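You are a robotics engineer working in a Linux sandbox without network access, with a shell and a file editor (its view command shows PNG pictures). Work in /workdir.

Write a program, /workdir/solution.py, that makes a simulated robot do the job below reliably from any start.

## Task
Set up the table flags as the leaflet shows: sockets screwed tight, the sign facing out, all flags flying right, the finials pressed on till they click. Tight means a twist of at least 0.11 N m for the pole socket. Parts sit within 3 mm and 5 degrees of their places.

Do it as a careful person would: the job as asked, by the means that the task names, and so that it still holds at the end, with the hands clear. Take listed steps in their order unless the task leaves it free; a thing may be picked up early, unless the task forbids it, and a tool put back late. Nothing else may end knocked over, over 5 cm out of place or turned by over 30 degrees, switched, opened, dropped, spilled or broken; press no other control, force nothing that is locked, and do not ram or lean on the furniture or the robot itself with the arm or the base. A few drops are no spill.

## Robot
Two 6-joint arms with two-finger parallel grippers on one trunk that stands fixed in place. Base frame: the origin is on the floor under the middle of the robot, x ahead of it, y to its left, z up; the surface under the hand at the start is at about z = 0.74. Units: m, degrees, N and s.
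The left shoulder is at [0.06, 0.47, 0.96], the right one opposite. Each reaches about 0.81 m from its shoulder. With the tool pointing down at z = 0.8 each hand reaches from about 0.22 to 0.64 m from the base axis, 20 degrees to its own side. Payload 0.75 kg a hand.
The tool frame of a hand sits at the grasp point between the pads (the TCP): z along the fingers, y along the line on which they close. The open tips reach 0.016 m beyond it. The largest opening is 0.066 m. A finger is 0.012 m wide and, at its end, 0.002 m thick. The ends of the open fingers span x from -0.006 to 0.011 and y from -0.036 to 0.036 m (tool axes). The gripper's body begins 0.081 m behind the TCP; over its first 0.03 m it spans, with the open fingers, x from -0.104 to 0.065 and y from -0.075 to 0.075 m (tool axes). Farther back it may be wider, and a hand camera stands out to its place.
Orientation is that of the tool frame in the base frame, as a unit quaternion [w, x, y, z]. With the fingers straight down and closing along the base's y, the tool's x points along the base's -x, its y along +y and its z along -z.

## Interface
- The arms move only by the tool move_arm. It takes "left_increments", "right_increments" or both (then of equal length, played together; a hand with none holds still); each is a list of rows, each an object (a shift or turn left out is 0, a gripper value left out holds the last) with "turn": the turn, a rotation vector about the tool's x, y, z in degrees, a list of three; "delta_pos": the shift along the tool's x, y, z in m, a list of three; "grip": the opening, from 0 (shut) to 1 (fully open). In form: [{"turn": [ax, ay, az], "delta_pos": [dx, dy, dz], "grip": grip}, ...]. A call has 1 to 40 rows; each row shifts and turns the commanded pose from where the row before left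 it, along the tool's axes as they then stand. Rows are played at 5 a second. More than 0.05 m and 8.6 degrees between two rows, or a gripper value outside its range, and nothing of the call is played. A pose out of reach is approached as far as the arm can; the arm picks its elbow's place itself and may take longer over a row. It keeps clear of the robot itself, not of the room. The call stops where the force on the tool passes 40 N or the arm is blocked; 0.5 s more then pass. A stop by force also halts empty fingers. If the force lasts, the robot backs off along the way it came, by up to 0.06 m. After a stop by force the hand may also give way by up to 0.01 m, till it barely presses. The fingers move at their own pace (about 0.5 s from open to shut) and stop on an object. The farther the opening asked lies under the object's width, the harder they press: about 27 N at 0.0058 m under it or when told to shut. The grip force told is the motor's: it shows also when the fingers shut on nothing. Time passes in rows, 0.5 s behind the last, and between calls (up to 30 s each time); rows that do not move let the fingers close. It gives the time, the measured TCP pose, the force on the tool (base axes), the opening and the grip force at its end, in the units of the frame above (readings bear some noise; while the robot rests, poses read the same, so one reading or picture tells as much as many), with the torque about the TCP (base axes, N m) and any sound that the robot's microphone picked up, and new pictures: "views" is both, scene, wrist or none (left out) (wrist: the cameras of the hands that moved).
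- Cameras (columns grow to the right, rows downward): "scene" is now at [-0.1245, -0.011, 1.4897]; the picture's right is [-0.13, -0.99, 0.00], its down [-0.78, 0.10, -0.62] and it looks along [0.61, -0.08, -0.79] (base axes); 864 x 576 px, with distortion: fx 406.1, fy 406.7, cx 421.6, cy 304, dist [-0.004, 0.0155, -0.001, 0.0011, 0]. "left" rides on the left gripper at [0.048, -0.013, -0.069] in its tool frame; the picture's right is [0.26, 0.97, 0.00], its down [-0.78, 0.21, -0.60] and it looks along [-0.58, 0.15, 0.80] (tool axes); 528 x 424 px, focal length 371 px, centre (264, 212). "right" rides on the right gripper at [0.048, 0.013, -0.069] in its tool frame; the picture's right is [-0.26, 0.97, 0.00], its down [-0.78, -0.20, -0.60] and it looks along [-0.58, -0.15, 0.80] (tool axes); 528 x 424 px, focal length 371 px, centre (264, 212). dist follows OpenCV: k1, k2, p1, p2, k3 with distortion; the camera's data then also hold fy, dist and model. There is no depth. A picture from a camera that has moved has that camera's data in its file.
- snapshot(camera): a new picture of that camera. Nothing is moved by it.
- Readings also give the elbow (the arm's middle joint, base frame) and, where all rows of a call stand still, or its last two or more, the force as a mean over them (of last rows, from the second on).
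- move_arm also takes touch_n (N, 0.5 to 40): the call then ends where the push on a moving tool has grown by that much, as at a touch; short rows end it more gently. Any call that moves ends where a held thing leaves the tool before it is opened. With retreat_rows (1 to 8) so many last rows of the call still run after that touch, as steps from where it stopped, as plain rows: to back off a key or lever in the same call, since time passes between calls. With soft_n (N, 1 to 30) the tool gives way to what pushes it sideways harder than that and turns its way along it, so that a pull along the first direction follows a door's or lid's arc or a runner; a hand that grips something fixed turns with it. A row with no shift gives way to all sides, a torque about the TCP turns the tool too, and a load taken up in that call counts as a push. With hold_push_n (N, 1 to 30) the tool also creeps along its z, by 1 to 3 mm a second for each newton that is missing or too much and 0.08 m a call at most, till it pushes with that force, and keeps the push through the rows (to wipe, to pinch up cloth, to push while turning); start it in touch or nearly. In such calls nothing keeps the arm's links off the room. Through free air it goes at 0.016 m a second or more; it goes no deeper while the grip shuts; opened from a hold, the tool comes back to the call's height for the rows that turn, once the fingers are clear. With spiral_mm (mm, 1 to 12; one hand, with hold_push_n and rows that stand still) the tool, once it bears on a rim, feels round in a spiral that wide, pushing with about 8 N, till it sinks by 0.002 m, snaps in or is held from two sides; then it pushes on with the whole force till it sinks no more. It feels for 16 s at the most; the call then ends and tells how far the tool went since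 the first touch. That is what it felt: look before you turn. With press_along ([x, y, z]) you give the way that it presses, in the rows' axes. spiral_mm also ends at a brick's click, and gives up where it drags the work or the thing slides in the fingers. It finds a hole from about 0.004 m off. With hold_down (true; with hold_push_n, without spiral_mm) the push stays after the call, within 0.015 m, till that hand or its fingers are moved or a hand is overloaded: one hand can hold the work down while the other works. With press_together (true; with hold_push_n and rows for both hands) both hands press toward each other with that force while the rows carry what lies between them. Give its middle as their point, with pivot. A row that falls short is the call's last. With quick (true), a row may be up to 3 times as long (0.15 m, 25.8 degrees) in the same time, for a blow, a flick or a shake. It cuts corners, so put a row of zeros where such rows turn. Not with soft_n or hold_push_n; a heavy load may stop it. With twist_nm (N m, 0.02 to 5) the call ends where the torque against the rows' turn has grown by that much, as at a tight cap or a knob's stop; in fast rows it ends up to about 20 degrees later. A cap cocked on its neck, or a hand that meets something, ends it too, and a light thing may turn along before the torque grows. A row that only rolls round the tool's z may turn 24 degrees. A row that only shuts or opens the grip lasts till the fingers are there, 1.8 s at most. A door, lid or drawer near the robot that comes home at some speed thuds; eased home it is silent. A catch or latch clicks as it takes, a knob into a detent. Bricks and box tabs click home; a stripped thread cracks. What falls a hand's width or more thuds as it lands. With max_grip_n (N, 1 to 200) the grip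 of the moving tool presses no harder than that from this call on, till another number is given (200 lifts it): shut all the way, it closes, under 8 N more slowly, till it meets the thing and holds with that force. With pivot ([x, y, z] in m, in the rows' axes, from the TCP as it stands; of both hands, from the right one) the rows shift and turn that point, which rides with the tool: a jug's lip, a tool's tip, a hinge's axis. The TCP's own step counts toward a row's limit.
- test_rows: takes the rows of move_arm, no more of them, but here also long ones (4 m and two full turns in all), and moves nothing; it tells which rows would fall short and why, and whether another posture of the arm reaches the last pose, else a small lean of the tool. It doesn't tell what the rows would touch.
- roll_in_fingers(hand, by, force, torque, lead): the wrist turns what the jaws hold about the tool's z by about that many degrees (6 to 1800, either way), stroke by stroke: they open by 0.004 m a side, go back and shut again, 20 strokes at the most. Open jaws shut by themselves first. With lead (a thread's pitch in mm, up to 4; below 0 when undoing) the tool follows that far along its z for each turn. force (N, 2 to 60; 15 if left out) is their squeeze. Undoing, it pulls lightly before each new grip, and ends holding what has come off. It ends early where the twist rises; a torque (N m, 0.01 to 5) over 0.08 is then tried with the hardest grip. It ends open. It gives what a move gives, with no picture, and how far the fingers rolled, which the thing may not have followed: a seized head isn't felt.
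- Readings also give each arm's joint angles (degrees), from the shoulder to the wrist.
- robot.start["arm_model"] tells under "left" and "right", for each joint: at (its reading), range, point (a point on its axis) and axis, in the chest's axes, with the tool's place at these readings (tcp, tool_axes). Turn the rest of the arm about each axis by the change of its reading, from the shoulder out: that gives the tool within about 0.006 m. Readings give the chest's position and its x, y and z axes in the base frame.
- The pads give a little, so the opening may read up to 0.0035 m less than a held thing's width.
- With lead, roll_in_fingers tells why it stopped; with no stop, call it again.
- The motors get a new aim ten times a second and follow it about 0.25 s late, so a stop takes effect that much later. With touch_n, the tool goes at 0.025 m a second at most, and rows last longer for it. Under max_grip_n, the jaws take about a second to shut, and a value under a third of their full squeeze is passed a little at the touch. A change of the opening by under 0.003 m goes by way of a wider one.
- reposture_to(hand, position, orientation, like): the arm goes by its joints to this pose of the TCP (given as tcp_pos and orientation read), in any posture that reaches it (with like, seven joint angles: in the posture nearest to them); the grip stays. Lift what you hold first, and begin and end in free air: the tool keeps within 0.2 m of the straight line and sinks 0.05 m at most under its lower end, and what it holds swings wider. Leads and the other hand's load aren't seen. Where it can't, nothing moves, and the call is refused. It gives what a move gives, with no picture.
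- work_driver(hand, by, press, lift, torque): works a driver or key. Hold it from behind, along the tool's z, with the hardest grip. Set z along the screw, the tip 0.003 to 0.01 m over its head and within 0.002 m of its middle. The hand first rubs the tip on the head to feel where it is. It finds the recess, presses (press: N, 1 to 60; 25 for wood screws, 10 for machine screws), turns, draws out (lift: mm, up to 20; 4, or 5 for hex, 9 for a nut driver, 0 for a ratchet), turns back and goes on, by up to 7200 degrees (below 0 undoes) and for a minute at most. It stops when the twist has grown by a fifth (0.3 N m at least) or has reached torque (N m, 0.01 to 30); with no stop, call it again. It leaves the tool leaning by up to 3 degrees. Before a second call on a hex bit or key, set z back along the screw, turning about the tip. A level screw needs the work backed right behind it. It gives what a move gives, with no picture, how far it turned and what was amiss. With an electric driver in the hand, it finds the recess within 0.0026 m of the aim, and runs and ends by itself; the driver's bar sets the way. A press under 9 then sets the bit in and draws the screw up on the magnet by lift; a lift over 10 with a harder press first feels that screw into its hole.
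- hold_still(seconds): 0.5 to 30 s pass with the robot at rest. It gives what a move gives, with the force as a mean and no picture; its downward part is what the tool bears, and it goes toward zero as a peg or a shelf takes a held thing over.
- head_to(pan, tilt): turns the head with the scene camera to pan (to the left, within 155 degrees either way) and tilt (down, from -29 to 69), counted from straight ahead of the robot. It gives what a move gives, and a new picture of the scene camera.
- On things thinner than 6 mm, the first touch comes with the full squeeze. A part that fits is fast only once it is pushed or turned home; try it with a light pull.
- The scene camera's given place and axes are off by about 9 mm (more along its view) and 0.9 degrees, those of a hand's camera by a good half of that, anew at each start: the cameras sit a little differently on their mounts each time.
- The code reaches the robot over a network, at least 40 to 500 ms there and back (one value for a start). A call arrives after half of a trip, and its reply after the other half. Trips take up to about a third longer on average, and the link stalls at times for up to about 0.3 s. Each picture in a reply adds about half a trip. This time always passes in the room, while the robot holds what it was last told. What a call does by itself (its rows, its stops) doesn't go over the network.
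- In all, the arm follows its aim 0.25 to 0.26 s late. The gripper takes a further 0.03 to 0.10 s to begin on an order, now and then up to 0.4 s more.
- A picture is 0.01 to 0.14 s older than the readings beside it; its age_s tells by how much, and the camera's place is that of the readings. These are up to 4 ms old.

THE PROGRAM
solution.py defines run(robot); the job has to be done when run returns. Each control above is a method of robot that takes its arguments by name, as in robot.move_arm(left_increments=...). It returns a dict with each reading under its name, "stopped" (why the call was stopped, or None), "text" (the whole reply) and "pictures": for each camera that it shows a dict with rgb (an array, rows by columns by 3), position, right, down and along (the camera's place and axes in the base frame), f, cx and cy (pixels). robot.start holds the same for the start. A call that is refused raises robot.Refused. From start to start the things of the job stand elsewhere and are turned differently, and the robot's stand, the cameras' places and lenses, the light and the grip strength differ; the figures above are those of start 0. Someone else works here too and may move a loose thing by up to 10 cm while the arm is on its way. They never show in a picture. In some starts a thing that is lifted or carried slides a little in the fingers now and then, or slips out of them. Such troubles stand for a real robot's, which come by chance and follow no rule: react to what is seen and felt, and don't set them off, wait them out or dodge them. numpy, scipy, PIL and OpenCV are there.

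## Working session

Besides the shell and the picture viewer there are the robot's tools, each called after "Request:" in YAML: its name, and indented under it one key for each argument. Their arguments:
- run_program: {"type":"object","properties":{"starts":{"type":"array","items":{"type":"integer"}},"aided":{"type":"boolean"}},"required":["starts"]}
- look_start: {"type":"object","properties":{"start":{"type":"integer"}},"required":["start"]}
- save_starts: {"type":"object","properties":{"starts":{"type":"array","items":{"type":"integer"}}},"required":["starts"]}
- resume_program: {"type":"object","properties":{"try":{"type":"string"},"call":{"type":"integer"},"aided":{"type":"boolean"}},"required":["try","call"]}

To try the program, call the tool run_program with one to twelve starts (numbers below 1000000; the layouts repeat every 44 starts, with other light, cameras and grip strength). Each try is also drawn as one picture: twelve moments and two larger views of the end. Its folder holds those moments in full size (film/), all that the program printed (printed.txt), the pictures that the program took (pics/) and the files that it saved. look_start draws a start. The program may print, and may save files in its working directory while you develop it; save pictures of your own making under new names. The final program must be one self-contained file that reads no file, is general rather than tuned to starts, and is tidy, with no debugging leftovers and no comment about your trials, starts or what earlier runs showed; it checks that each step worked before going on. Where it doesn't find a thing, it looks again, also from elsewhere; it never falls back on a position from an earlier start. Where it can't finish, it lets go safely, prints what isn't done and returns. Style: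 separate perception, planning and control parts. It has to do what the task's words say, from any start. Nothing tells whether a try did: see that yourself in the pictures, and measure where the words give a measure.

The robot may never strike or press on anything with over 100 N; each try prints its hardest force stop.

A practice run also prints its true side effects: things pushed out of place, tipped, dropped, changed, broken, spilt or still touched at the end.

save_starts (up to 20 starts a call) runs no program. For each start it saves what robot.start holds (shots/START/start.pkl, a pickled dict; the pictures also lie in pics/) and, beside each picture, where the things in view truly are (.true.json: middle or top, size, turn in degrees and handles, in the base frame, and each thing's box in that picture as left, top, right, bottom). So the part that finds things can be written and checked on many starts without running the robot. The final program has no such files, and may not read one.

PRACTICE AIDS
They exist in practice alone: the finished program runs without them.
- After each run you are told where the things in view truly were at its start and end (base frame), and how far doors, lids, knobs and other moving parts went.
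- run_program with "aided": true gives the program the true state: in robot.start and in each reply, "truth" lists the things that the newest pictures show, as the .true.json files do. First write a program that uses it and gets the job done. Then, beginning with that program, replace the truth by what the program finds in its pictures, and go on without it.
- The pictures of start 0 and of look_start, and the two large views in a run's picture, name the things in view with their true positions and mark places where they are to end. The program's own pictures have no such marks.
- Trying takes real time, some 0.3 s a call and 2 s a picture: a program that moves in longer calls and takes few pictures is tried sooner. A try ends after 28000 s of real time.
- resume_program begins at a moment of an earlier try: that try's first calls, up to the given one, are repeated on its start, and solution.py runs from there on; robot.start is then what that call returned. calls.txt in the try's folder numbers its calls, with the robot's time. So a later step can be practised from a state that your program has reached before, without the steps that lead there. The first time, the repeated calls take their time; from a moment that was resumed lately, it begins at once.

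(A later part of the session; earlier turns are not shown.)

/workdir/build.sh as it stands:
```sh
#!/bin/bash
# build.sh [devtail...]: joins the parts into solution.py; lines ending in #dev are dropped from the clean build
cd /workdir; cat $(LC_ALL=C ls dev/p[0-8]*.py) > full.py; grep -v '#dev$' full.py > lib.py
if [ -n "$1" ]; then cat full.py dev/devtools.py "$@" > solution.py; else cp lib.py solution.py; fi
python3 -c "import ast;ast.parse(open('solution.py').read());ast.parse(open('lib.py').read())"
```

Request:
run_program:
  starts: [1,43,10]
  aided: true

```text
start 1: the program ran to its end; ended at 688 s after 407 calls; force stops 0; side effects: none; picture: runs/048_start1/film.png
truly, at the start (base frame, m): flag pole middle [0.538, 0.23, 0.839], turned -90.0 degrees; teal flag middle [0.388, -0.317, 0.784], turned -90.0 degrees; flag pole middle [0.538, 0.292, 0.839], turned -90.0 degrees; orange flag middle [0.538, -0.318, 0.784], turned -90.0 degrees; flag pole middle [0.538, 0.354, 0.839], turned -90.0 degrees; purple flag middle [0.463, -0.317, 0.784], turned -90.0 degrees; welcome sign middle [0.353, -0.08, 0.766], turned -90.0 degrees; pole socket middle [0.418, 0.176, 0.77], turned 7.0 degrees; ball finial middle [0.32, 0.239, 0.763], turned -143.0 degrees; pole socket middle [0.483, 0.319, 0.77], turned 34.0 degrees; ball finial middle [0.384, 0.272, 0.763], turned 57.0 degrees; pole socket middle [0.456, 0.404, 0.77], turned -12.0 degrees; ball finial middle [0.444, 0.456, 0.754], turned 150.0 degrees; flag board middle [0.438, 0.0, 0.759], turned -90.0 degrees; flag plinth middle [0.498, 0.0, 0.765], turned -90.0 degrees
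truly, at the end (base frame, m): flag pole middle [0.511, 0.124, 0.876], turned -81.0 degrees; teal flag middle [0.511, 0.07, 0.916], turned -90.0 degrees; flag pole middle [0.538, 0.292, 0.839], turned -90.0 degrees; orange flag middle [0.538, -0.318, 0.784], turned -90.0 degrees; flag pole middle [0.538, 0.354, 0.839], turned -90.0 degrees; purple flag middle [0.463, -0.318, 0.784], turned -90.0 degrees; welcome sign middle [0.468, -0.001, 0.788], turned -90.0 degrees; pole socket middle [0.512, 0.125, 0.792], turned 83.0 degrees; ball finial middle [0.511, 0.122, 0.973], turned 7.0 degrees; pole socket middle [0.483, 0.319, 0.77], turned 34.0 degrees; ball finial middle [0.384, 0.272, 0.763], turned 57.0 degrees; pole socket middle [0.456, 0.404, 0.77], turned -12.0 degrees; ball finial middle [0.444, 0.456, 0.754], turned 150.0 degrees
putting the left pole in: the fingers missed the pole

start 43: the program ran to its end; ended at 910 s after 565 calls; force stops 0; side effects: none; picture: runs/048_start43/film.png
truly, at the start (base frame, m): flag pole middle [0.588, 0.13, 0.839], turned -90.0 degrees; teal flag middle [0.438, -0.417, 0.784], turned -90.0 degrees; flag pole middle [0.588, 0.192, 0.839], turned -90.0 degrees; orange flag middle [0.588, -0.418, 0.784], turned -90.0 degrees; flag pole middle [0.588, 0.254, 0.839], turned -90.0 degrees; purple flag middle [0.513, -0.418, 0.784], turned -90.0 degrees; welcome sign middle [0.403, -0.18, 0.766], turned -90.0 degrees; pole socket middle [0.527, 0.15, 0.77], turned -91.0 degrees; ball finial middle [0.444, 0.17, 0.763], turned 127.0 degrees; pole socket middle [0.483, 0.192, 0.77], turned -90.0 degrees; ball finial middle [0.315, 0.22, 0.751], turned -39.0 degrees; pole socket middle [0.485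, 0.291, 0.77], turned -149.0 degrees; ball finial middle [0.467, 0.399, 0.754], turned 68.0 degrees; flag board middle [0.488, -0.1, 0.759], turned -90.0 degrees; flag plinth middle [0.548, -0.1, 0.765], turned -90.0 degrees
truly, at the end (base frame, m): flag pole middle [0.563, 0.024, 0.876], turned -103.0 degrees; teal flag middle [0.565, -0.029, 0.916], turned -88.0 degrees; flag pole middle [0.588, 0.192, 0.839], turned -90.0 degrees; orange flag middle [0.588, -0.418, 0.784], turned -90.0 degrees; flag pole middle [0.588, 0.254, 0.839], turned -90.0 degrees; purple flag middle [0.513, -0.418, 0.784], turned -90.0 degrees; welcome sign middle [0.518, -0.1, 0.788], turned -90.0 degrees; pole socket middle [0.562, 0.026, 0.792], turned -82.0 degrees; ball finial middle [0.564, 0.022, 0.973], turned 137.0 degrees; pole socket middle [0.483, 0.192, 0.77], turned -90.0 degrees; ball finial middle [0.315, 0.22, 0.751], turned -40.0 degrees; pole socket middle [0.485, 0.291, 0.77], turned -149.0 degrees; ball finial middle [0.467, 0.399, 0.754], turned 68.0 degrees

start 10: the program ran to its end; ended at 911 s after 568 calls; force stops 1, the hardest at 49 N; side effects: none; picture: runs/048_start10/film.png
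truly, at the start (base frame, m): flag pole middle [0.438, 0.23, 0.839], turned -90.0 degrees; teal flag middle [0.288, -0.317, 0.784], turned -90.0 degrees; flag pole middle [0.438, 0.292, 0.839], turned -90.0 degrees; orange flag middle [0.438, -0.317, 0.784], turned -90.0 degrees; flag pole middle [0.438, 0.354, 0.839], turned -90.0 degrees; purple flag middle [0.363, -0.317, 0.784], turned -90.0 degrees; welcome sign middle [0.253, -0.08, 0.766], turned -90.0 degrees; pole socket middle [0.309, 0.194, 0.77], turned 95.0 degrees; ball finial middle [0.225, 0.253, 0.763], turned 40.0 degrees; pole socket middle [0.39, 0.323, 0.77], turned 72.0 degrees; ball finial middle [0.217, 0.309, 0.763], turned 5.0 degrees; pole socket middle [0.379, 0.398, 0.77], turned 121.0 degrees; ball finial middle [0.289, 0.346, 0.763], turned -107.0 degrees; flag board middle [0.338, 0.0, 0.759], turned -90.0 degrees; flag plinth middle [0.398, 0.0, 0.765], turned -90.0 degrees; flag leaflet middle [0.659, -0.048, 0.873], turned -101.0 degrees
truly, at the end (base frame, m): flag pole middle [0.413, 0.123, 0.876], turned -115.0 degrees; teal flag middle [0.41, 0.069, 0.916], turned -93.0 degrees; flag pole middle [0.438, 0.292, 0.839], turned -90.0 degrees; orange flag middle [0.438, -0.318, 0.784], turned -90.0 degrees; flag pole middle [0.438, 0.354, 0.839], turned -90.0 degrees; purple flag middle [0.363, -0.318, 0.784], turned -90.0 degrees; welcome sign middle [0.368, -0.001, 0.788], turned -90.0 degrees; pole socket middle [0.412, 0.125, 0.792], turned 95.0 degrees; ball finial middle [0.414, 0.12, 0.973], turned -131.0 degrees; pole socket middle [0.39, 0.323, 0.77], turned 72.0 degrees; ball finial middle [0.217, 0.309, 0.763], turned 5.0 degrees; pole socket middle [0.379,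 0.398, 0.77], turned 121.0 degrees; ball finial middle [0.289, 0.346, 0.763], turned -107.0 degrees; white lead middle [0.444, -0.59, 0.743]; white plug middle [0.535, -0.554, 0.747], turned -90.0 degrees
putting the left pole in: the left arm was stopped: stopped in row 1 (left hand): the force on the tool passed its limit at 49 N (the readings are from after the stop); the commanded pose is now the measured one
pressing the left finial on: the left arm cannot follow a straight way
```

```bash
cd /workdir && for d in runs/048_*; do echo == $d; grep -E "DISTURB|AFTER|SETBACK|could not|^END" $d/dev.txt | cut -c1-170; done; echo; grep -n -B25 -A6 "SETBACK the left arm was stopped" runs/048_start10/dev.txt | cut -c1-200 | tail -60
```

```text
== runs/048_start1
DISTURBED socket [0, 0, -7] -10 real pad [-0.7  0.8 36.3]
AFTER socket err 0.9 0.9
DISTURBED sign [0, np.int64(4), -6] -8 real pad [  0.  -23.4  30.2]
AFTER sign err 1.1 0.4
SETBACK the fingers missed the pole
DISTURBED flag [0, 4, -5] 55 real pad [ -0.  -84.5  62.8]
AFTER flag err 7.4 3.2
DISTURBED finial [0, 0, -1] -35 real pad [ 0.6 -0.3 19.8]
AFTER finial err 0.3 0.1
END 407 688.3
== runs/048_start10
DISTURBED socket [0, 0, -7] 10 real pad [-0.2  0.4 36.7]
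AFTER socket err 1.3 1.7
DISTURBED sign [0, np.int64(-4), -6] 8 real pad [ 0.   3.7 29.7]
AFTER sign err 9.2 7.8
SETBACK the left arm was stopped: stopped in row 1 (left hand): the force on the tool passed its limit at 49 N (the readings are from after the stop); the commanded pose 
DISTURBED flag [0, 4, -5] 55 real pad [ -0.  -83.5  63.2]
AFTER flag err 0.1 1.6
DISTURBED finial [0, 0, -1] 35 real pad [ 0.  -0.2 21. ]
AFTER finial err 13.5 38.9
SETBACK the left arm cannot follow a straight way
END 568 910.9
== runs/048_start43
DISTURBED socket [0, 0, -7] -10 real pad [-0.1 -0.2 36.2]
AFTER socket err 0.2 0.8
DISTURBED sign [0, np.int64(-4), -6] 8 real pad [ 0.   3.7 29.7]
AFTER sign err 6.5 1.1
DISTURBED pole [0, 0, -9] 35 real pad [ 0.5  0.  60.4]
AFTER pole err 3.1 5.3
DISTURBED flag [0, 4, -5] 55 real pad [  0.  -84.1  62.5]
AFTER flag err 0.9 1.6
DISTURBED finial [0, 0, -1] -35 real pad [ 0.4 -0.3 19.6]
AFTER finial err 2.1 4.4
END 565 909.5

122-    aim step [ 0.2 -1.6  0.1] [ 0.  -0.1  0.1] miss [-0.1  5.9  1.2] [4.1 0.  0.1] sd [0.4 2.4 2.4]
123-l look 47 c216 sup 0.84/352 inn [ 0.1 -0.   0.1] 0.0
124-    find sign 0.96/116 moved [ 1.1 -2.3 -2.5] c [ 30.9   2.4 793.7] tilt 3.8 T [ 30   3 794] -90 4
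125-    aim step [0.  2.  1.9] [ 0.3  0.  -0. ] miss [-0.2  3.8 -0.7] [3.8 0.  0.2] sd [0.4 0.3 0.3]
126-    probe -0.4 [  0.  -56.   -4.6] (array([60.,  0.]), -90.0)
127-      sink 0.0 [-0.4  0.4 -7.3] [ -7.3 -11.5   2.3]
128-      sink 0.0 [ 0.   0.8 -7.4] [-4.7 -6.4  4.3]
129-      sink 1.5 [ 0.1  0.9 -7.5] [-3.6 -7.   6.1]
130-      sink 3.0 [-0.2  0.6 -7.4] [-0.6 -2.   0. ]
131-r look 48 c226 sup 0.95/130 inn [ 0.   0.1 -0.1] 0.0 held 1.00/45 pad [-0.  -1.1 32.5] c [ 29.4   4.4 789.4] tilt 1.6 T [ 30  -1 788] -90 0
132-    aim step [ 0.1 -1.5 -0.6] [-0.  -0.   0.1] miss [-0.6  0.6 -6.8] [-0.3 -0.1 -0.1] sd [0.4 2.3 2.3]
133-l look 49 c227 sup 0.84/342 inn [-0.   0.   0.1] 0.1
134-    find sign 0.98/84 moved [ 1.  -1.6 -0.4] c [ 30.5  -1.1 787.9] tilt 0.3 T [ 30  -1 788] -90 0
135-    aim step [ 0.   1.2 -0.3] [-0.2 -0.  -0.1] miss [-0.6 -0.6 -6.4] [-0.1 -0.1 -0.1] sd [0.4 0.3 0.3]
136-l look 50 c230 sup 0.82/341 inn [ 0.1 -0.   0.1] 0.0
137-    find sign 0.99/96 moved [ 0.4 -0.9 -1.4] c [ 30.5  -1.  787.6] tilt 0.3 T [ 30  -1 788] -90 0
138-  seated sign [ 0.4 -0.9 -0.4] [0.2 0.3 0.3]
139-STEP putting the left pole in 230 407.4
140-stock po0 po0 po0 fl1 fl1 fl2 so2 so3 fi1 fi1 fi1 plinth []
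141-plan pole 0.6 left False
142-l look 52 c240 sup 0.00/0 inn [-0.2 -0.2 -0.1] 0.0
143-    find pole 0.86/306 moved [-1.4 -1.3  0.6] c [ 98.5 229.2 839.6] tilt 0.3 T [100 230 839] -90 0
144-l look 53 c242 sup 0.00/0 inn [-0.3 -0.   0.1] 0.0
145-    find pole 0.79/313 moved [0.3 0.6 0. ] c [ 99.4 229.2 839.7] tilt 0.3 T [101 230 839] -90 1
146-   [call 248 t=442.9] stops so far: 1, the hardest at 49 N | stopped in row 1 (left hand): the force on the tool passed its limit at 49 N (the readings are from after the stop); the commanded pose
147:SETBACK the left arm was stopped: stopped in row 1 (left hand): the force on the tool passed its limit at 49 N (the readings are from after the stop); the commanded pose is now the measured one
148-   [call 249 t=443.8] stops so far: 1, the hardest at 49 N
149-   [call 250 t=444.6] stops so far: 1, the hardest at 49 N
150-   [call 251 t=445.9] stops so far: 1, the hardest at 49 N
151-   [call 252 t=447.6] stops so far: 1, the hardest at 49 N
152-   [call 253 t=449.7] stops so far: 1, the hardest at 49 N
153-   [call 254 t=450.5] stops so far: 1, the hardest at 49 N
```

```bash
cd /workdir && ./build.sh && awk 'length>120' solution.py | head; grep -n -i -E "log\(|#dev|truth|peek|open\(|pickle" solution.py; python3 -m pyflakes solution.py 2>&1 | head; cp solution.py solution_049.txt; rm -rf dev_049; cp -r dev dev_049; wc -l solution.py
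```

```text
268:    return np.log(colour.sum(-1) + 30)
1175:                    merit = np.log(run[-1] - run[0]) - 0.7 * lean * DEG + 2.5 * least
python3.13: No module named pyflakes
2357 solution.py
```

Request:
run_program:
  starts: [141407,39199,559625,229270,616142,153366,682195,480391,342409,395124,120633,170733]

```text
start 141407: the program ran to its end; ended at 2119 s after 1220 calls; force stops 0; side effects: none; picture: runs/049_start141407/film.png
truly, at the start (base frame, m): flag pole middle [0.488, 0.13, 0.839], turned -90.0 degrees; teal flag middle [0.338, -0.417, 0.784], turned -90.0 degrees; flag pole middle [0.488, 0.192, 0.839], turned -90.0 degrees; orange flag middle [0.488, -0.417, 0.784], turned -90.0 degrees; flag pole middle [0.488, 0.254, 0.839], turned -90.0 degrees; purple flag middle [0.413, -0.417, 0.784], turned -90.0 degrees; welcome sign middle [0.303, -0.18, 0.766], turned -90.0 degrees; pole socket middle [0.367, 0.113, 0.77], turned -95.0 degrees; ball finial middle [0.294, 0.09, 0.763], turned -29.0 degrees; pole socket middle [0.45, 0.174, 0.77], turned -114.0 degrees; ball finial middle [0.334, 0.181, 0.763], turned 151.0 degrees; pole socket middle [0.444, 0.276, 0.77], turned -144.0 degrees; ball finial middle [0.265, 0.271, 0.763], turned 54.0 degrees; flag board middle [0.388, -0.1, 0.759], turned -90.0 degrees; flag plinth middle [0.448, -0.1, 0.765], turned -90.0 degrees; flag leaflet middle [0.678, -0.159, 0.873], turned -92.0 degrees
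truly, at the end (base frame, m): flag pole middle [0.46, -0.227, 0.876], turned -12.0 degrees; teal flag middle [0.461, -0.031, 0.915], turned -91.0 degrees; flag pole middle [0.461, -0.101, 0.876], turned 177.0 degrees; orange flag middle [0.462, -0.154, 0.916], turned -90.0 degrees; flag pole middle [0.462, 0.023, 0.876], turned -124.0 degrees; purple flag middle [0.461, -0.28, 0.916], turned -89.0 degrees; welcome sign middle [0.418, -0.1, 0.788], turned -90.0 degrees; pole socket middle [0.46, -0.225, 0.792], turned -157.0 degrees; ball finial middle [0.46, -0.23, 0.973], turned -79.0 degrees; pole socket middle [0.461, -0.1, 0.792], turned 161.0 degrees; ball finial middle [0.462, -0.103, 0.973], turned 124.0 degrees; pole socket middle [0.462, 0.025, 0.792], turned 146.0 degrees; ball finial middle [0.462, 0.019, 0.973], turned 123.0 degrees
putting the middle socket on: the socket slipped out of the left hand
putting the left pole in: the pole does not go onto the socket
The table flags are set up.

start 39199: the program ran to its end; ended at 2057 s after 1188 calls; force stops 0; side effects: none; picture: runs/049_start39199/film.png
truly, at the start (base frame, m): flag pole middle [0.588, 0.23, 0.839], turned -90.0 degrees; teal flag middle [0.438, -0.317, 0.784], turned -90.0 degrees; flag pole middle [0.588, 0.292, 0.839], turned -90.0 degrees; orange flag middle [0.588, -0.317, 0.784], turned -90.0 degrees; flag pole middle [0.588, 0.354, 0.839], turned -90.0 degrees; purple flag middle [0.513, -0.317, 0.784], turned -90.0 degrees; welcome sign middle [0.403, -0.08, 0.766], turned -90.0 degrees; pole socket middle [0.523, 0.237, 0.77], turned -78.0 degrees; ball finial middle [0.374, 0.212, 0.763], turned -58.0 degrees; pole socket middle [0.483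, 0.292, 0.77], turned -90.0 degrees; ball finial middle [0.373, 0.314, 0.763], turned 163.0 degrees; pole socket middle [0.473, 0.4, 0.77], turned -25.0 degrees; ball finial middle [0.364, 0.381, 0.763], turned -17.0 degrees; flag board middle [0.488, 0.0, 0.759], turned -90.0 degrees; flag plinth middle [0.548, 0.0, 0.765], turned -90.0 degrees
truly, at the end (base frame, m): flag pole middle [0.56, -0.126, 0.876], turned -149.0 degrees; teal flag middle [0.56, 0.07, 0.916], turned -90.0 degrees; flag pole middle [0.56, -0.001, 0.876], turned -176.0 degrees; orange flag middle [0.559, -0.054, 0.916], turned -90.0 degrees; flag pole middle [0.56, 0.123, 0.876], turned -126.0 degrees; purple flag middle [0.56, -0.179, 0.916], turned -91.0 degrees; welcome sign middle [0.516, 0.001, 0.788], turned -90.0 degrees; pole socket middle [0.56, -0.124, 0.792], turned -82.0 degrees; ball finial middle [0.56, -0.129, 0.973], turned -138.0 degrees; pole socket middle [0.56, 0.001, 0.792], turned -168.0 degrees; ball finial middle [0.56, -0.003, 0.973], turned 61.0 degrees; pole socket middle [0.56, 0.126, 0.792], turned -99.0 degrees; ball finial middle [0.56, 0.121, 0.973], turned -94.0 degrees
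The table flags are set up.

start 559625: the program ran to its end; ended at 1910 s after 1191 calls; force stops 0; side effects: none; picture: runs/049_start559625/film.png
truly, at the start (base frame, m): flag pole middle [0.588, 0.23, 0.839], turned -90.0 degrees; teal flag middle [0.438, -0.317, 0.784], turned -90.0 degrees; flag pole middle [0.588, 0.292, 0.839], turned -90.0 degrees; orange flag middle [0.588, -0.317, 0.784], turned -90.0 degrees; flag pole middle [0.588, 0.354, 0.839], turned -90.0 degrees; purple flag middle [0.513, -0.317, 0.784], turned -90.0 degrees; welcome sign middle [0.403, -0.08, 0.766], turned -90.0 degrees; pole socket middle [0.529, 0.188, 0.77], turned -1.0 degrees; ball finial middle [0.412, 0.255, 0.763], turned 147.0 degrees; pole socket middle [0.518, 0.276, 0.77], turned 31.0 degrees; ball finial middle [0.403, 0.292, 0.763], turned -90.0 degrees; pole socket middle [0.436, 0.333, 0.77], turned -45.0 degrees; ball finial middle [0.348, 0.314, 0.763], turned -58.0 degrees; flag board middle [0.488, 0.0, 0.759], turned -90.0 degrees; flag plinth middle [0.548, 0.0, 0.765], turned -90.0 degrees
truly, at the end (base frame, m): flag pole middle [0.563, -0.127, 0.876], turned -143.0 degrees; teal flag middle [0.561, 0.07, 0.916], turned -92.0 degrees; flag pole middle [0.563, -0.002, 0.876], turned -173.0 degrees; orange flag middle [0.564, -0.055, 0.916], turned -89.0 degrees; flag pole middle [0.563, 0.124, 0.876], turned -92.0 degrees; purple flag middle [0.563, -0.181, 0.915], turned -90.0 degrees; welcome sign middle [0.519, 0.001, 0.788], turned -90.0 degrees; pole socket middle [0.562, -0.124, 0.792], turned 7.0 degrees; ball finial middle [0.563, -0.13, 0.973], turned 147.0 degrees; pole socket middle [0.563, 0.126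, 0.792], turned -6.0 degrees; ball finial middle [0.563, -0.004, 0.973], turned -21.0 degrees; pole socket middle [0.563, 0.001, 0.792], turned 4.0 degrees; ball finial middle [0.563, 0.121, 0.973], turned -5.0 degrees
The table flags are set up.

start 229270: the program ran to its end; ended at 1761 s after 1136 calls; force stops 0; side effects: none; picture: runs/049_start229270/film.png
truly, at the start (base frame, m): flag pole middle [0.538, 0.18, 0.839], turned -90.0 degrees; teal flag middle [0.388, -0.367, 0.784], turned -90.0 degrees; flag pole middle [0.538, 0.242, 0.839], turned -90.0 degrees; orange flag middle [0.538, -0.368, 0.784], turned -90.0 degrees; flag pole middle [0.538, 0.304, 0.839], turned -90.0 degrees; purple flag middle [0.463, -0.367, 0.784], turned -90.0 degrees; welcome sign middle [0.353, -0.13, 0.766], turned -90.0 degrees; pole socket middle [0.495, 0.189, 0.77], turned 117.0 degrees; ball finial middle [0.323, 0.144, 0.763], turned -176.0 degrees; pole socket middle [0.446, 0.239, 0.77], turned 93.0 degrees; ball finial middle [0.389, 0.229, 0.763], turned 78.0 degrees; pole socket middle [0.404, 0.406, 0.761], turned -92.0 degrees; ball finial middle [0.378, 0.311, 0.763], turned -109.0 degrees; flag board middle [0.438, -0.05, 0.759], turned -90.0 degrees; flag plinth middle [0.498, -0.05, 0.765], turned -90.0 degrees; flag leaflet middle [0.733, -0.138, 0.873], turned -85.0 degrees
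truly, at the end (base frame, m): flag pole middle [0.51, -0.177, 0.876], turned 86.0 degrees; teal flag middle [0.511, 0.019, 0.916], turned -90.0 degrees; flag pole middle [0.51, -0.052, 0.876], turned 130.0 degrees; orange flag middle [0.509, -0.105, 0.916], turned -91.0 degrees; flag pole middle [0.511, 0.073, 0.876], turned 98.0 degrees; purple flag middle [0.51, -0.231, 0.916], turned -90.0 degrees; welcome sign middle [0.466, -0.051, 0.788], turned -90.0 degrees; pole socket middle [0.51, -0.175, 0.792], turned -58.0 degrees; ball finial middle [0.51, -0.18, 0.973], turned 144.0 degrees; pole socket middle [0.511, 0.075, 0.792], turned -110.0 degrees; ball finial middle [0.51, -0.054, 0.973], turned -23.0 degrees; pole socket middle [0.51, -0.05, 0.792], turned 145.0 degrees; ball finial middle [0.511, 0.07, 0.973], turned -178.0 degrees
putting the middle socket on: the socket slipped out of the left hand
The table flags are set up.

start 616142: the program ran to its end; ended at 1830 s after 1038 calls; force stops 0; side effects: none; picture: runs/049_start616142/film.png
truly, at the start (base frame, m): flag pole middle [0.438, 0.23, 0.839], turned -90.0 degrees; teal flag middle [0.288, -0.317, 0.784], turned -90.0 degrees; flag pole middle [0.438, 0.292, 0.839], turned -90.0 degrees; orange flag middle [0.438, -0.317, 0.784], turned -90.0 degrees; flag pole middle [0.438, 0.354, 0.839], turned -90.0 degrees; purple flag middle [0.363, -0.317, 0.784], turned -90.0 degrees; welcome sign middle [0.253, -0.08, 0.766], turned -90.0 degrees; pole socket middle [0.309, 0.194, 0.77], turned 95.0 degrees; ball finial middle [0.225, 0.253, 0.763], turned 40.0 degrees; pole socket middle [0.39, 0.323, 0.77], turned 72.0 degrees; ball finial middle [0.217, 0.309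, 0.763], turned 5.0 degrees; pole socket middle [0.379, 0.398, 0.77], turned 121.0 degrees; ball finial middle [0.289, 0.346, 0.763], turned -107.0 degrees; flag plinth middle [0.398, 0.0, 0.765], turned -90.0 degrees; flag board middle [0.338, 0.0, 0.759], turned -90.0 degrees; flag leaflet middle [0.659, -0.048, 0.873], turned -101.0 degrees
truly, at the end (base frame, m): flag pole middle [0.411, -0.128, 0.876], turned -166.0 degrees; teal flag middle [0.412, 0.07, 0.916], turned -91.0 degrees; flag pole middle [0.412, -0.003, 0.876], turned -125.0 degrees; orange flag middle [0.411, -0.056, 0.916], turned -91.0 degrees; flag pole middle [0.413, 0.123, 0.876], turned -107.0 degrees; purple flag middle [0.411, -0.181, 0.916], turned -90.0 degrees; welcome sign middle [0.368, -0.001, 0.788], turned -90.0 degrees; pole socket middle [0.411, -0.125, 0.792], turned 14.0 degrees; ball finial middle [0.411, -0.131, 0.973], turned 130.0 degrees; pole socket middle [0.412, 0.0, 0.792], turned -8.0 degrees; ball finial middle [0.412, -0.005, 0.973], turned 109.0 degrees; pole socket middle [0.412, 0.125, 0.792], turned 66.0 degrees; ball finial middle [0.413, 0.12, 0.973], turned 176.0 degrees; white lead middle [0.444, -0.59, 0.743]; white plug middle [0.535, -0.554, 0.747], turned -90.0 degrees
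The table flags are set up.

start 153366: the program ran to its end; ended at 1860 s after 990 calls; force stops 0; side effects: none; picture: runs/049_start153366/film.png
truly, at the start (base frame, m): flag pole middle [0.538, 0.28, 0.839], turned -90.0 degrees; teal flag middle [0.388, -0.267, 0.784], turned -90.0 degrees; flag pole middle [0.538, 0.342, 0.839], turned -90.0 degrees; orange flag middle [0.538, -0.268, 0.784], turned -90.0 degrees; flag pole middle [0.538, 0.404, 0.839], turned -90.0 degrees; purple flag middle [0.463, -0.267, 0.784], turned -90.0 degrees; welcome sign middle [0.353, -0.03, 0.766], turned -90.0 degrees; pole socket middle [0.456, 0.244, 0.77], turned 45.0 degrees; ball finial middle [0.341, 0.238, 0.763], turned 33.0 degrees; pole socket middle [0.485, 0.328, 0.77], turned 33.0 degrees; ball finial middle [0.305, 0.297, 0.763], turned 139.0 degrees; pole socket middle [0.423, 0.498, 0.752], turned 2.0 degrees; ball finial middle [0.328, 0.385, 0.763], turned -169.0 degrees; flag board middle [0.438, 0.05, 0.759], turned -90.0 degrees; flag plinth middle [0.498, 0.05, 0.765], turned -90.0 degrees
truly, at the end (base frame, m): flag pole middle [0.512, -0.076, 0.876], turned 157.0 degrees; teal flag middle [0.511, 0.12, 0.915], turned -91.0 degrees; flag pole middle [0.512, 0.049, 0.876], turned 130.0 degrees; orange flag middle [0.512, -0.004, 0.916], turned -90.0 degrees; flag pole middle [0.512, 0.173, 0.876], turned -124.0 degrees; purple flag middle [0.512, -0.129, 0.916], turned -91.0 degrees; welcome sign middle [0.469, 0.051, 0.788], turned -90.0 degrees; pole socket middle [0.512, -0.074, 0.792], turned 76.0 degrees; ball finial middle [0.512, -0.078, 0.973], turned 113.0 degrees; pole socket middle [0.513, 0.051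, 0.792], turned -37.0 degrees; ball finial middle [0.512, 0.047, 0.973], turned -161.0 degrees; pole socket middle [0.513, 0.176, 0.792], turned -35.0 degrees; ball finial middle [0.512, 0.17, 0.973], turned -109.0 degrees; white lead middle [0.544, -0.54, 0.743]
The table flags are set up.

start 682195: the program ran to its end; ended at 1864 s after 1132 calls; force stops 0; side effects: none; picture: runs/049_start682195/film.png
truly, at the start (base frame, m): flag pole middle [0.538, 0.13, 0.839], turned -90.0 degrees; teal flag middle [0.388, -0.417, 0.784], turned -90.0 degrees; flag pole middle [0.538, 0.192, 0.839], turned -90.0 degrees; orange flag middle [0.538, -0.417, 0.784], turned -90.0 degrees; flag pole middle [0.538, 0.254, 0.839], turned -90.0 degrees; purple flag middle [0.463, -0.417, 0.784], turned -90.0 degrees; welcome sign middle [0.353, -0.18, 0.766], turned -90.0 degrees; pole socket middle [0.486, 0.114, 0.77], turned 81.0 degrees; ball finial middle [0.294, 0.108, 0.763], turned -108.0 degrees; pole socket middle [0.468, 0.207, 0.77], turned 154.0 degrees; ball finial middle [0.321, 0.18, 0.763], turned -33.0 degrees; pole socket middle [0.418, 0.228, 0.77], turned 47.0 degrees; ball finial middle [0.294, 0.253, 0.763], turned -172.0 degrees; flag board middle [0.438, -0.1, 0.759], turned -90.0 degrees; flag plinth middle [0.498, -0.1, 0.765], turned -90.0 degrees
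truly, at the end (base frame, m): flag pole middle [0.511, -0.227, 0.876], turned 47.0 degrees; teal flag middle [0.512, -0.03, 0.916], turned -89.0 degrees; flag pole middle [0.511, -0.102, 0.876], turned -176.0 degrees; orange flag middle [0.513, -0.155, 0.916], turned -89.0 degrees; flag pole middle [0.511, 0.023, 0.876], turned -83.0 degrees; purple flag middle [0.512, -0.28, 0.916], turned -90.0 degrees; welcome sign middle [0.467, -0.1, 0.788], turned -90.0 degrees; pole socket middle [0.511, -0.225, 0.792], turned -48.0 degrees; ball finial middle [0.512, -0.229, 0.973], turned -135.0 degrees; pole socket middle [0.511, -0.1, 0.792], turned -17.0 degrees; ball finial middle [0.512, -0.104, 0.973], turned -74.0 degrees; pole socket middle [0.511, 0.025, 0.792], turned 76.0 degrees; ball finial middle [0.511, 0.021, 0.973], turned -102.0 degrees
The table flags are set up.

start 480391: the program ran to its end; ended at 2259 s after 1276 calls; force stops 0; side effects: none; picture: runs/049_start480391/film.png
truly, at the start (base frame, m): flag pole middle [0.588, 0.13, 0.839], turned -90.0 degrees; teal flag middle [0.438, -0.417, 0.784], turned -90.0 degrees; flag pole middle [0.588, 0.192, 0.839], turned -90.0 degrees; orange flag middle [0.588, -0.418, 0.784], turned -90.0 degrees; flag pole middle [0.588, 0.254, 0.839], turned -90.0 degrees; purple flag middle [0.513, -0.418, 0.784], turned -90.0 degrees; welcome sign middle [0.403, -0.18, 0.766], turned -90.0 degrees; pole socket middle [0.527, 0.15, 0.77], turned -91.0 degrees; ball finial middle [0.444, 0.17, 0.763], turned 127.0 degrees; pole socket middle [0.483, 0.192, 0.77], turned -90.0 degrees; ball finial middle [0.315, 0.22, 0.751], turned -39.0 degrees; pole socket middle [0.485,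 0.291, 0.77], turned -149.0 degrees; ball finial middle [0.467, 0.399, 0.754], turned 68.0 degrees; flag board middle [0.488, -0.1, 0.759], turned -90.0 degrees; flag plinth middle [0.548, -0.1, 0.765], turned -90.0 degrees; flag leaflet middle [0.787, -0.133, 0.873], turned -95.0 degrees
truly, at the end (base frame, m): flag pole middle [0.56, -0.226, 0.876], turned 88.0 degrees; teal flag middle [0.558, -0.03, 0.916], turned -90.0 degrees; flag pole middle [0.559, -0.101, 0.876], turned 169.0 degrees; orange flag middle [0.559, -0.155, 0.916], turned -90.0 degrees; flag pole middle [0.558, 0.023, 0.876], turned -149.0 degrees; purple flag middle [0.56, -0.28, 0.916], turned -90.0 degrees; welcome sign middle [0.515, -0.101, 0.788], turned -90.0 degrees; pole socket middle [0.559, -0.225, 0.792], turned -172.0 degrees; ball finial middle [0.56, -0.229, 0.973], turned 67.0 degrees; pole socket middle [0.559, -0.1, 0.792], turned -143.0 degrees; ball finial middle [0.558, 0.021, 0.973], turned -67.0 degrees; pole socket middle [0.558, 0.025, 0.792], turned -65.0 degrees; ball finial middle [0.558, -0.103, 0.973], turned -30.0 degrees
putting the left socket on: the socket slipped out of the left hand
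The table flags are set up.

start 342409: the program ran to its end; ended at 1850 s after 1076 calls; force stops 0; side effects: none; picture: runs/049_start342409/film.png
truly, at the start (base frame, m): flag pole middle [0.538, 0.23, 0.839], turned -90.0 degrees; teal flag middle [0.388, -0.317, 0.784], turned -90.0 degrees; flag pole middle [0.538, 0.292, 0.839], turned -90.0 degrees; orange flag middle [0.538, -0.317, 0.784], turned -90.0 degrees; flag pole middle [0.538, 0.354, 0.839], turned -90.0 degrees; purple flag middle [0.463, -0.317, 0.784], turned -90.0 degrees; welcome sign middle [0.353, -0.08, 0.766], turned -90.0 degrees; pole socket middle [0.418, 0.176, 0.77], turned 7.0 degrees; ball finial middle [0.32, 0.239, 0.763], turned -143.0 degrees; pole socket middle [0.483, 0.319, 0.77], turned 34.0 degrees; ball finial middle [0.384, 0.272, 0.763], turned 57.0 degrees; pole socket middle [0.456, 0.404, 0.77], turned -12.0 degrees; ball finial middle [0.444, 0.456, 0.754], turned 150.0 degrees; flag board middle [0.438, 0.0, 0.759], turned -90.0 degrees; flag plinth middle [0.498, 0.0, 0.765], turned -90.0 degrees; flag leaflet middle [0.739, 0.021, 0.873], turned -83.0 degrees
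truly, at the end (base frame, m): flag pole middle [0.512, -0.127, 0.876], turned 146.0 degrees; teal flag middle [0.511, 0.07, 0.916], turned -90.0 degrees; flag pole middle [0.512, -0.001, 0.876], turned 170.0 degrees; orange flag middle [0.512, -0.055, 0.916], turned -90.0 degrees; flag pole middle [0.511, 0.123, 0.876], turned -120.0 degrees; purple flag middle [0.51, -0.18, 0.915], turned -92.0 degrees; welcome sign middle [0.468, 0.001, 0.788], turned -90.0 degrees; pole socket middle [0.512, -0.124, 0.792], turned -34.0 degrees; ball finial middle [0.511, -0.13, 0.973], turned 116.0 degrees; pole socket middle [0.511, 0.001, 0.792], turned 45.0 degrees; ball finial middle [0.512, -0.004, 0.973], turned -29.0 degrees; pole socket middle [0.511, 0.126, 0.792], turned -58.0 degrees; ball finial middle [0.511, 0.121, 0.973], turned 51.0 degrees
The table flags are set up.

start 395124: the program ran to its end; ended at 1967 s after 1133 calls; force stops 1, the hardest at 40 N; side effects: none; picture: runs/049_start395124/film.png
truly, at the start (base frame, m): flag pole middle [0.538, 0.23, 0.839], turned -90.0 degrees; teal flag middle [0.388, -0.317, 0.784], turned -90.0 degrees; flag pole middle [0.538, 0.292, 0.839], turned -90.0 degrees; orange flag middle [0.538, -0.318, 0.784], turned -90.0 degrees; flag pole middle [0.538, 0.354, 0.839], turned -90.0 degrees; purple flag middle [0.463, -0.317, 0.784], turned -90.0 degrees; welcome sign middle [0.353, -0.08, 0.766], turned -90.0 degrees; pole socket middle [0.433, 0.23, 0.77], turned -90.0 degrees; ball finial middle [0.318, 0.272, 0.763], turned 146.0 degrees; pole socket middle [0.446, 0.306, 0.77], turned -95.0 degrees; ball finial middle [0.378, 0.321, 0.763], turned -50.0 degrees; pole socket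 middle [0.536, 0.446, 0.761], turned -114.0 degrees; ball finial middle [0.407, 0.424, 0.748], turned 169.0 degrees; flag board middle [0.438, 0.0, 0.759], turned -90.0 degrees; flag plinth middle [0.498, 0.0, 0.765], turned -90.0 degrees
truly, at the end (base frame, m): flag pole middle [0.51, -0.125, 0.876], turned 65.0 degrees; teal flag middle [0.509, 0.072, 0.916], turned -91.0 degrees; flag pole middle [0.511, -0.001, 0.876], turned -145.0 degrees; orange flag middle [0.511, -0.055, 0.915], turned -90.0 degrees; flag pole middle [0.511, 0.125, 0.876], turned 42.0 degrees; purple flag middle [0.508, -0.179, 0.916], turned -92.0 degrees; welcome sign middle [0.466, 0.002, 0.788], turned -90.0 degrees; pole socket middle [0.51, -0.124, 0.792], turned -156.0 degrees; ball finial middle [0.51, -0.128, 0.973], turned 177.0 degrees; pole socket middle [0.511, 0.001, 0.792], turned -175.0 degrees; ball finial middle [0.511, -0.004, 0.973], turned 0.0 degrees; pole socket middle [0.511, 0.126, 0.792], turned -159.0 degrees; ball finial middle [0.51, 0.123, 0.973], turned -21.0 degrees
putting the right pole in: the left arm was stopped: stopped in row 5 (left hand): the force on the tool passed its limit at 40 N (the readings are from after the stop); the commanded pose is now the measured one
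The table flags are set up.

start 120633: the program ran to its end; ended at 1792 s after 1182 calls; force stops 0; side effects: none; picture: runs/049_start120633/film.png
truly, at the start (base frame, m): flag pole middle [0.588, 0.23, 0.839], turned -90.0 degrees; teal flag middle [0.438, -0.317, 0.784], turned -90.0 degrees; flag pole middle [0.588, 0.292, 0.839], turned -90.0 degrees; orange flag middle [0.588, -0.317, 0.784], turned -90.0 degrees; flag pole middle [0.588, 0.354, 0.839], turned -90.0 degrees; purple flag middle [0.513, -0.317, 0.784], turned -90.0 degrees; welcome sign middle [0.403, -0.08, 0.766], turned -90.0 degrees; pole socket middle [0.498, 0.231, 0.77], turned -143.0 degrees; ball finial middle [0.432, 0.193, 0.763], turned -46.0 degrees; pole socket middle [0.546, 0.303, 0.77], turned 79.0 degrees; ball finial middle [0.362, 0.288, 0.763], turned -2.0 degrees; pole socket middle [0.451, 0.405, 0.77], turned -24.0 degrees; ball finial middle [0.391, 0.425, 0.748], turned -176.0 degrees; flag board middle [0.488, 0.0, 0.759], turned -90.0 degrees; flag plinth middle [0.548, 0.0, 0.765], turned -90.0 degrees
truly, at the end (base frame, m): flag pole middle [0.561, -0.126, 0.876], turned 112.0 degrees; teal flag middle [0.56, 0.071, 0.916], turned -90.0 degrees; flag pole middle [0.561, -0.001, 0.876], turned 140.0 degrees; orange flag middle [0.561, -0.054, 0.916], turned -91.0 degrees; flag pole middle [0.561, 0.124, 0.876], turned 42.0 degrees; purple flag middle [0.561, -0.179, 0.916], turned -91.0 degrees; welcome sign middle [0.518, 0.002, 0.788], turned -90.0 degrees; pole socket middle [0.561, -0.124, 0.792], turned 156.0 degrees; ball finial middle [0.562, -0.128, 0.973], turned -44.0 degrees; pole socket middle [0.561, 0.001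, 0.792], turned 9.0 degrees; ball finial middle [0.561, -0.003, 0.973], turned 80.0 degrees; pole socket middle [0.562, 0.126, 0.792], turned -55.0 degrees; ball finial middle [0.56, 0.122, 0.973], turned 122.0 degrees
The table flags are set up.

start 170733: the program ran to its end; ended at 1764 s after 1004 calls; force stops 0; side effects: none; picture: runs/049_start170733/film.png
truly, at the start (base frame, m): flag pole middle [0.538, 0.08, 0.839], turned -90.0 degrees; teal flag middle [0.388, -0.467, 0.784], turned -90.0 degrees; flag pole middle [0.538, 0.142, 0.839], turned -90.0 degrees; orange flag middle [0.538, -0.468, 0.784], turned -90.0 degrees; flag pole middle [0.538, 0.204, 0.839], turned -90.0 degrees; purple flag middle [0.463, -0.467, 0.784], turned -90.0 degrees; welcome sign middle [0.353, -0.23, 0.766], turned -90.0 degrees; pole socket middle [0.498, 0.047, 0.77], turned -31.0 degrees; ball finial middle [0.399, 0.026, 0.763], turned -106.0 degrees; pole socket middle [0.445, 0.128, 0.77], turned -166.0 degrees; ball finial middle [0.386, 0.151, 0.763], turned 8.0 degrees; pole socket middle [0.492, 0.258, 0.77], turned -37.0 degrees; ball finial middle [0.318, 0.192, 0.763], turned 168.0 degrees; flag board middle [0.438, -0.15, 0.759], turned -90.0 degrees; flag plinth middle [0.498, -0.15, 0.765], turned -90.0 degrees
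truly, at the end (base frame, m): flag pole middle [0.512, -0.278, 0.876], turned -173.0 degrees; teal flag middle [0.512, -0.082, 0.916], turned -91.0 degrees; flag pole middle [0.512, -0.153, 0.876], turned 99.0 degrees; orange flag middle [0.512, -0.206, 0.916], turned -90.0 degrees; flag pole middle [0.513, -0.028, 0.876], turned -47.0 degrees; purple flag middle [0.511, -0.331, 0.916], turned -90.0 degrees; welcome sign middle [0.468, -0.151, 0.788], turned -90.0 degrees; pole socket middle [0.512, -0.276, 0.792], turned -90.0 degrees; ball finial middle [0.511, -0.28, 0.973], turned -125.0 degrees; pole socket middle [0.512, -0.151, 0.792], turned 119.0 degrees; ball finial middle [0.512, -0.155, 0.973], turned -32.0 degrees; pole socket middle [0.512, -0.026, 0.792], turned -17.0 degrees; ball finial middle [0.513, -0.031, 0.973], turned 137.0 degrees; flag board middle [0.438, -0.15, 0.759], turned -90.0 degrees; flag plinth middle [0.498, -0.151, 0.765], turned -90.0 degrees
The table flags are set up.
```

View /workdir/runs/049_start395124/film.png

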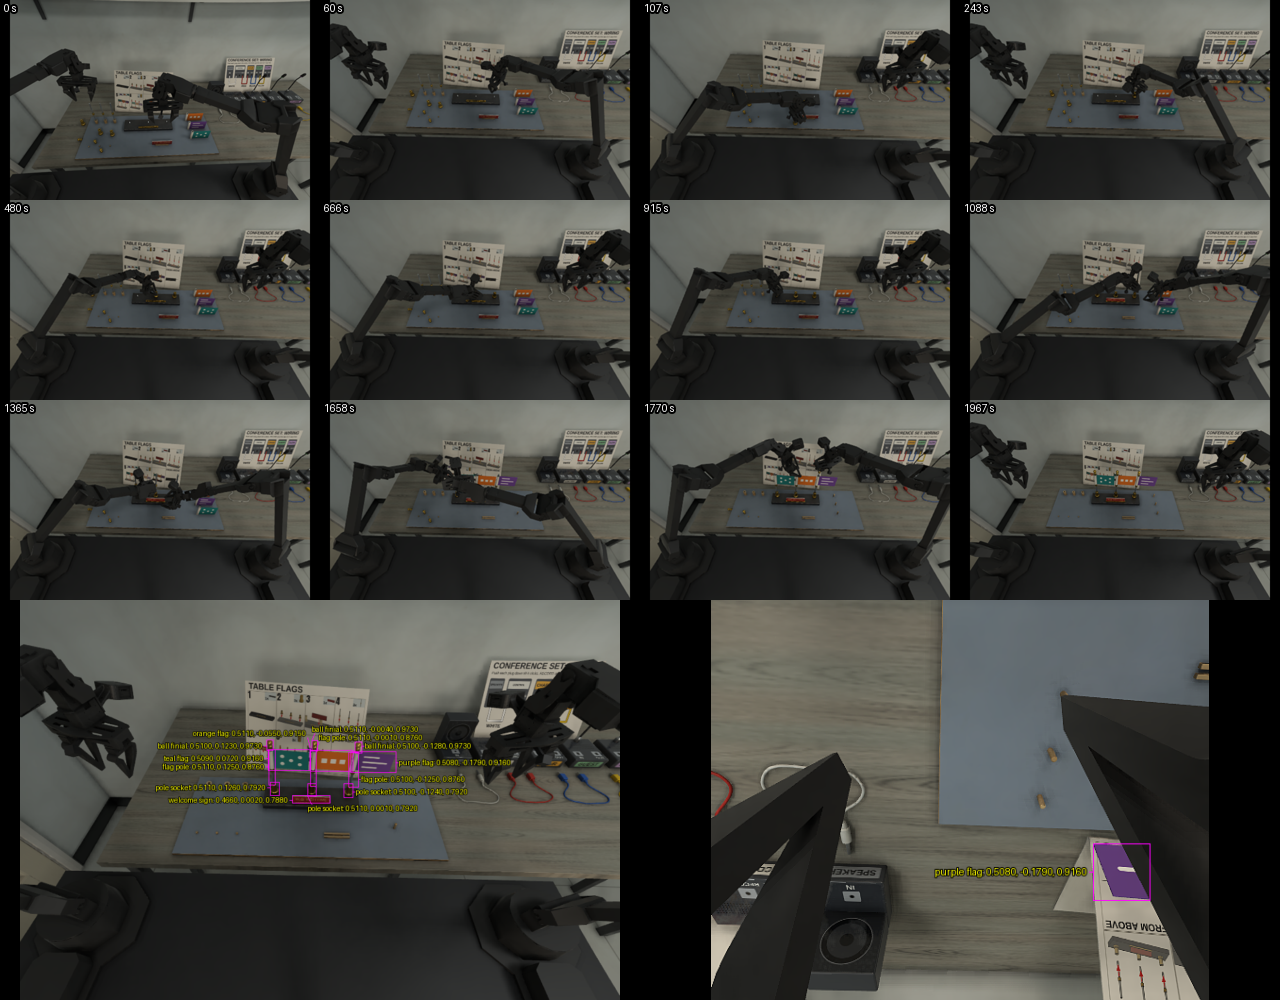

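```bash
cd /workdir; ls runs/049_start395124 | head -20; grep -n -i -E "stopped|force on" runs/049_start395124/calls.txt | grep -v -i "torque" | head; sed -n 1,5p runs/049_start395124/calls.txt | cut -c1-250
```

```text
calls.txt
film
film.png
pics
printed.txt
solution.py
1 1.3 s head_to
2 2.8 s reposture_to
3 3.7 s move_arm
4 4.7 s reposture_to
5 5.6 s move_arm
```

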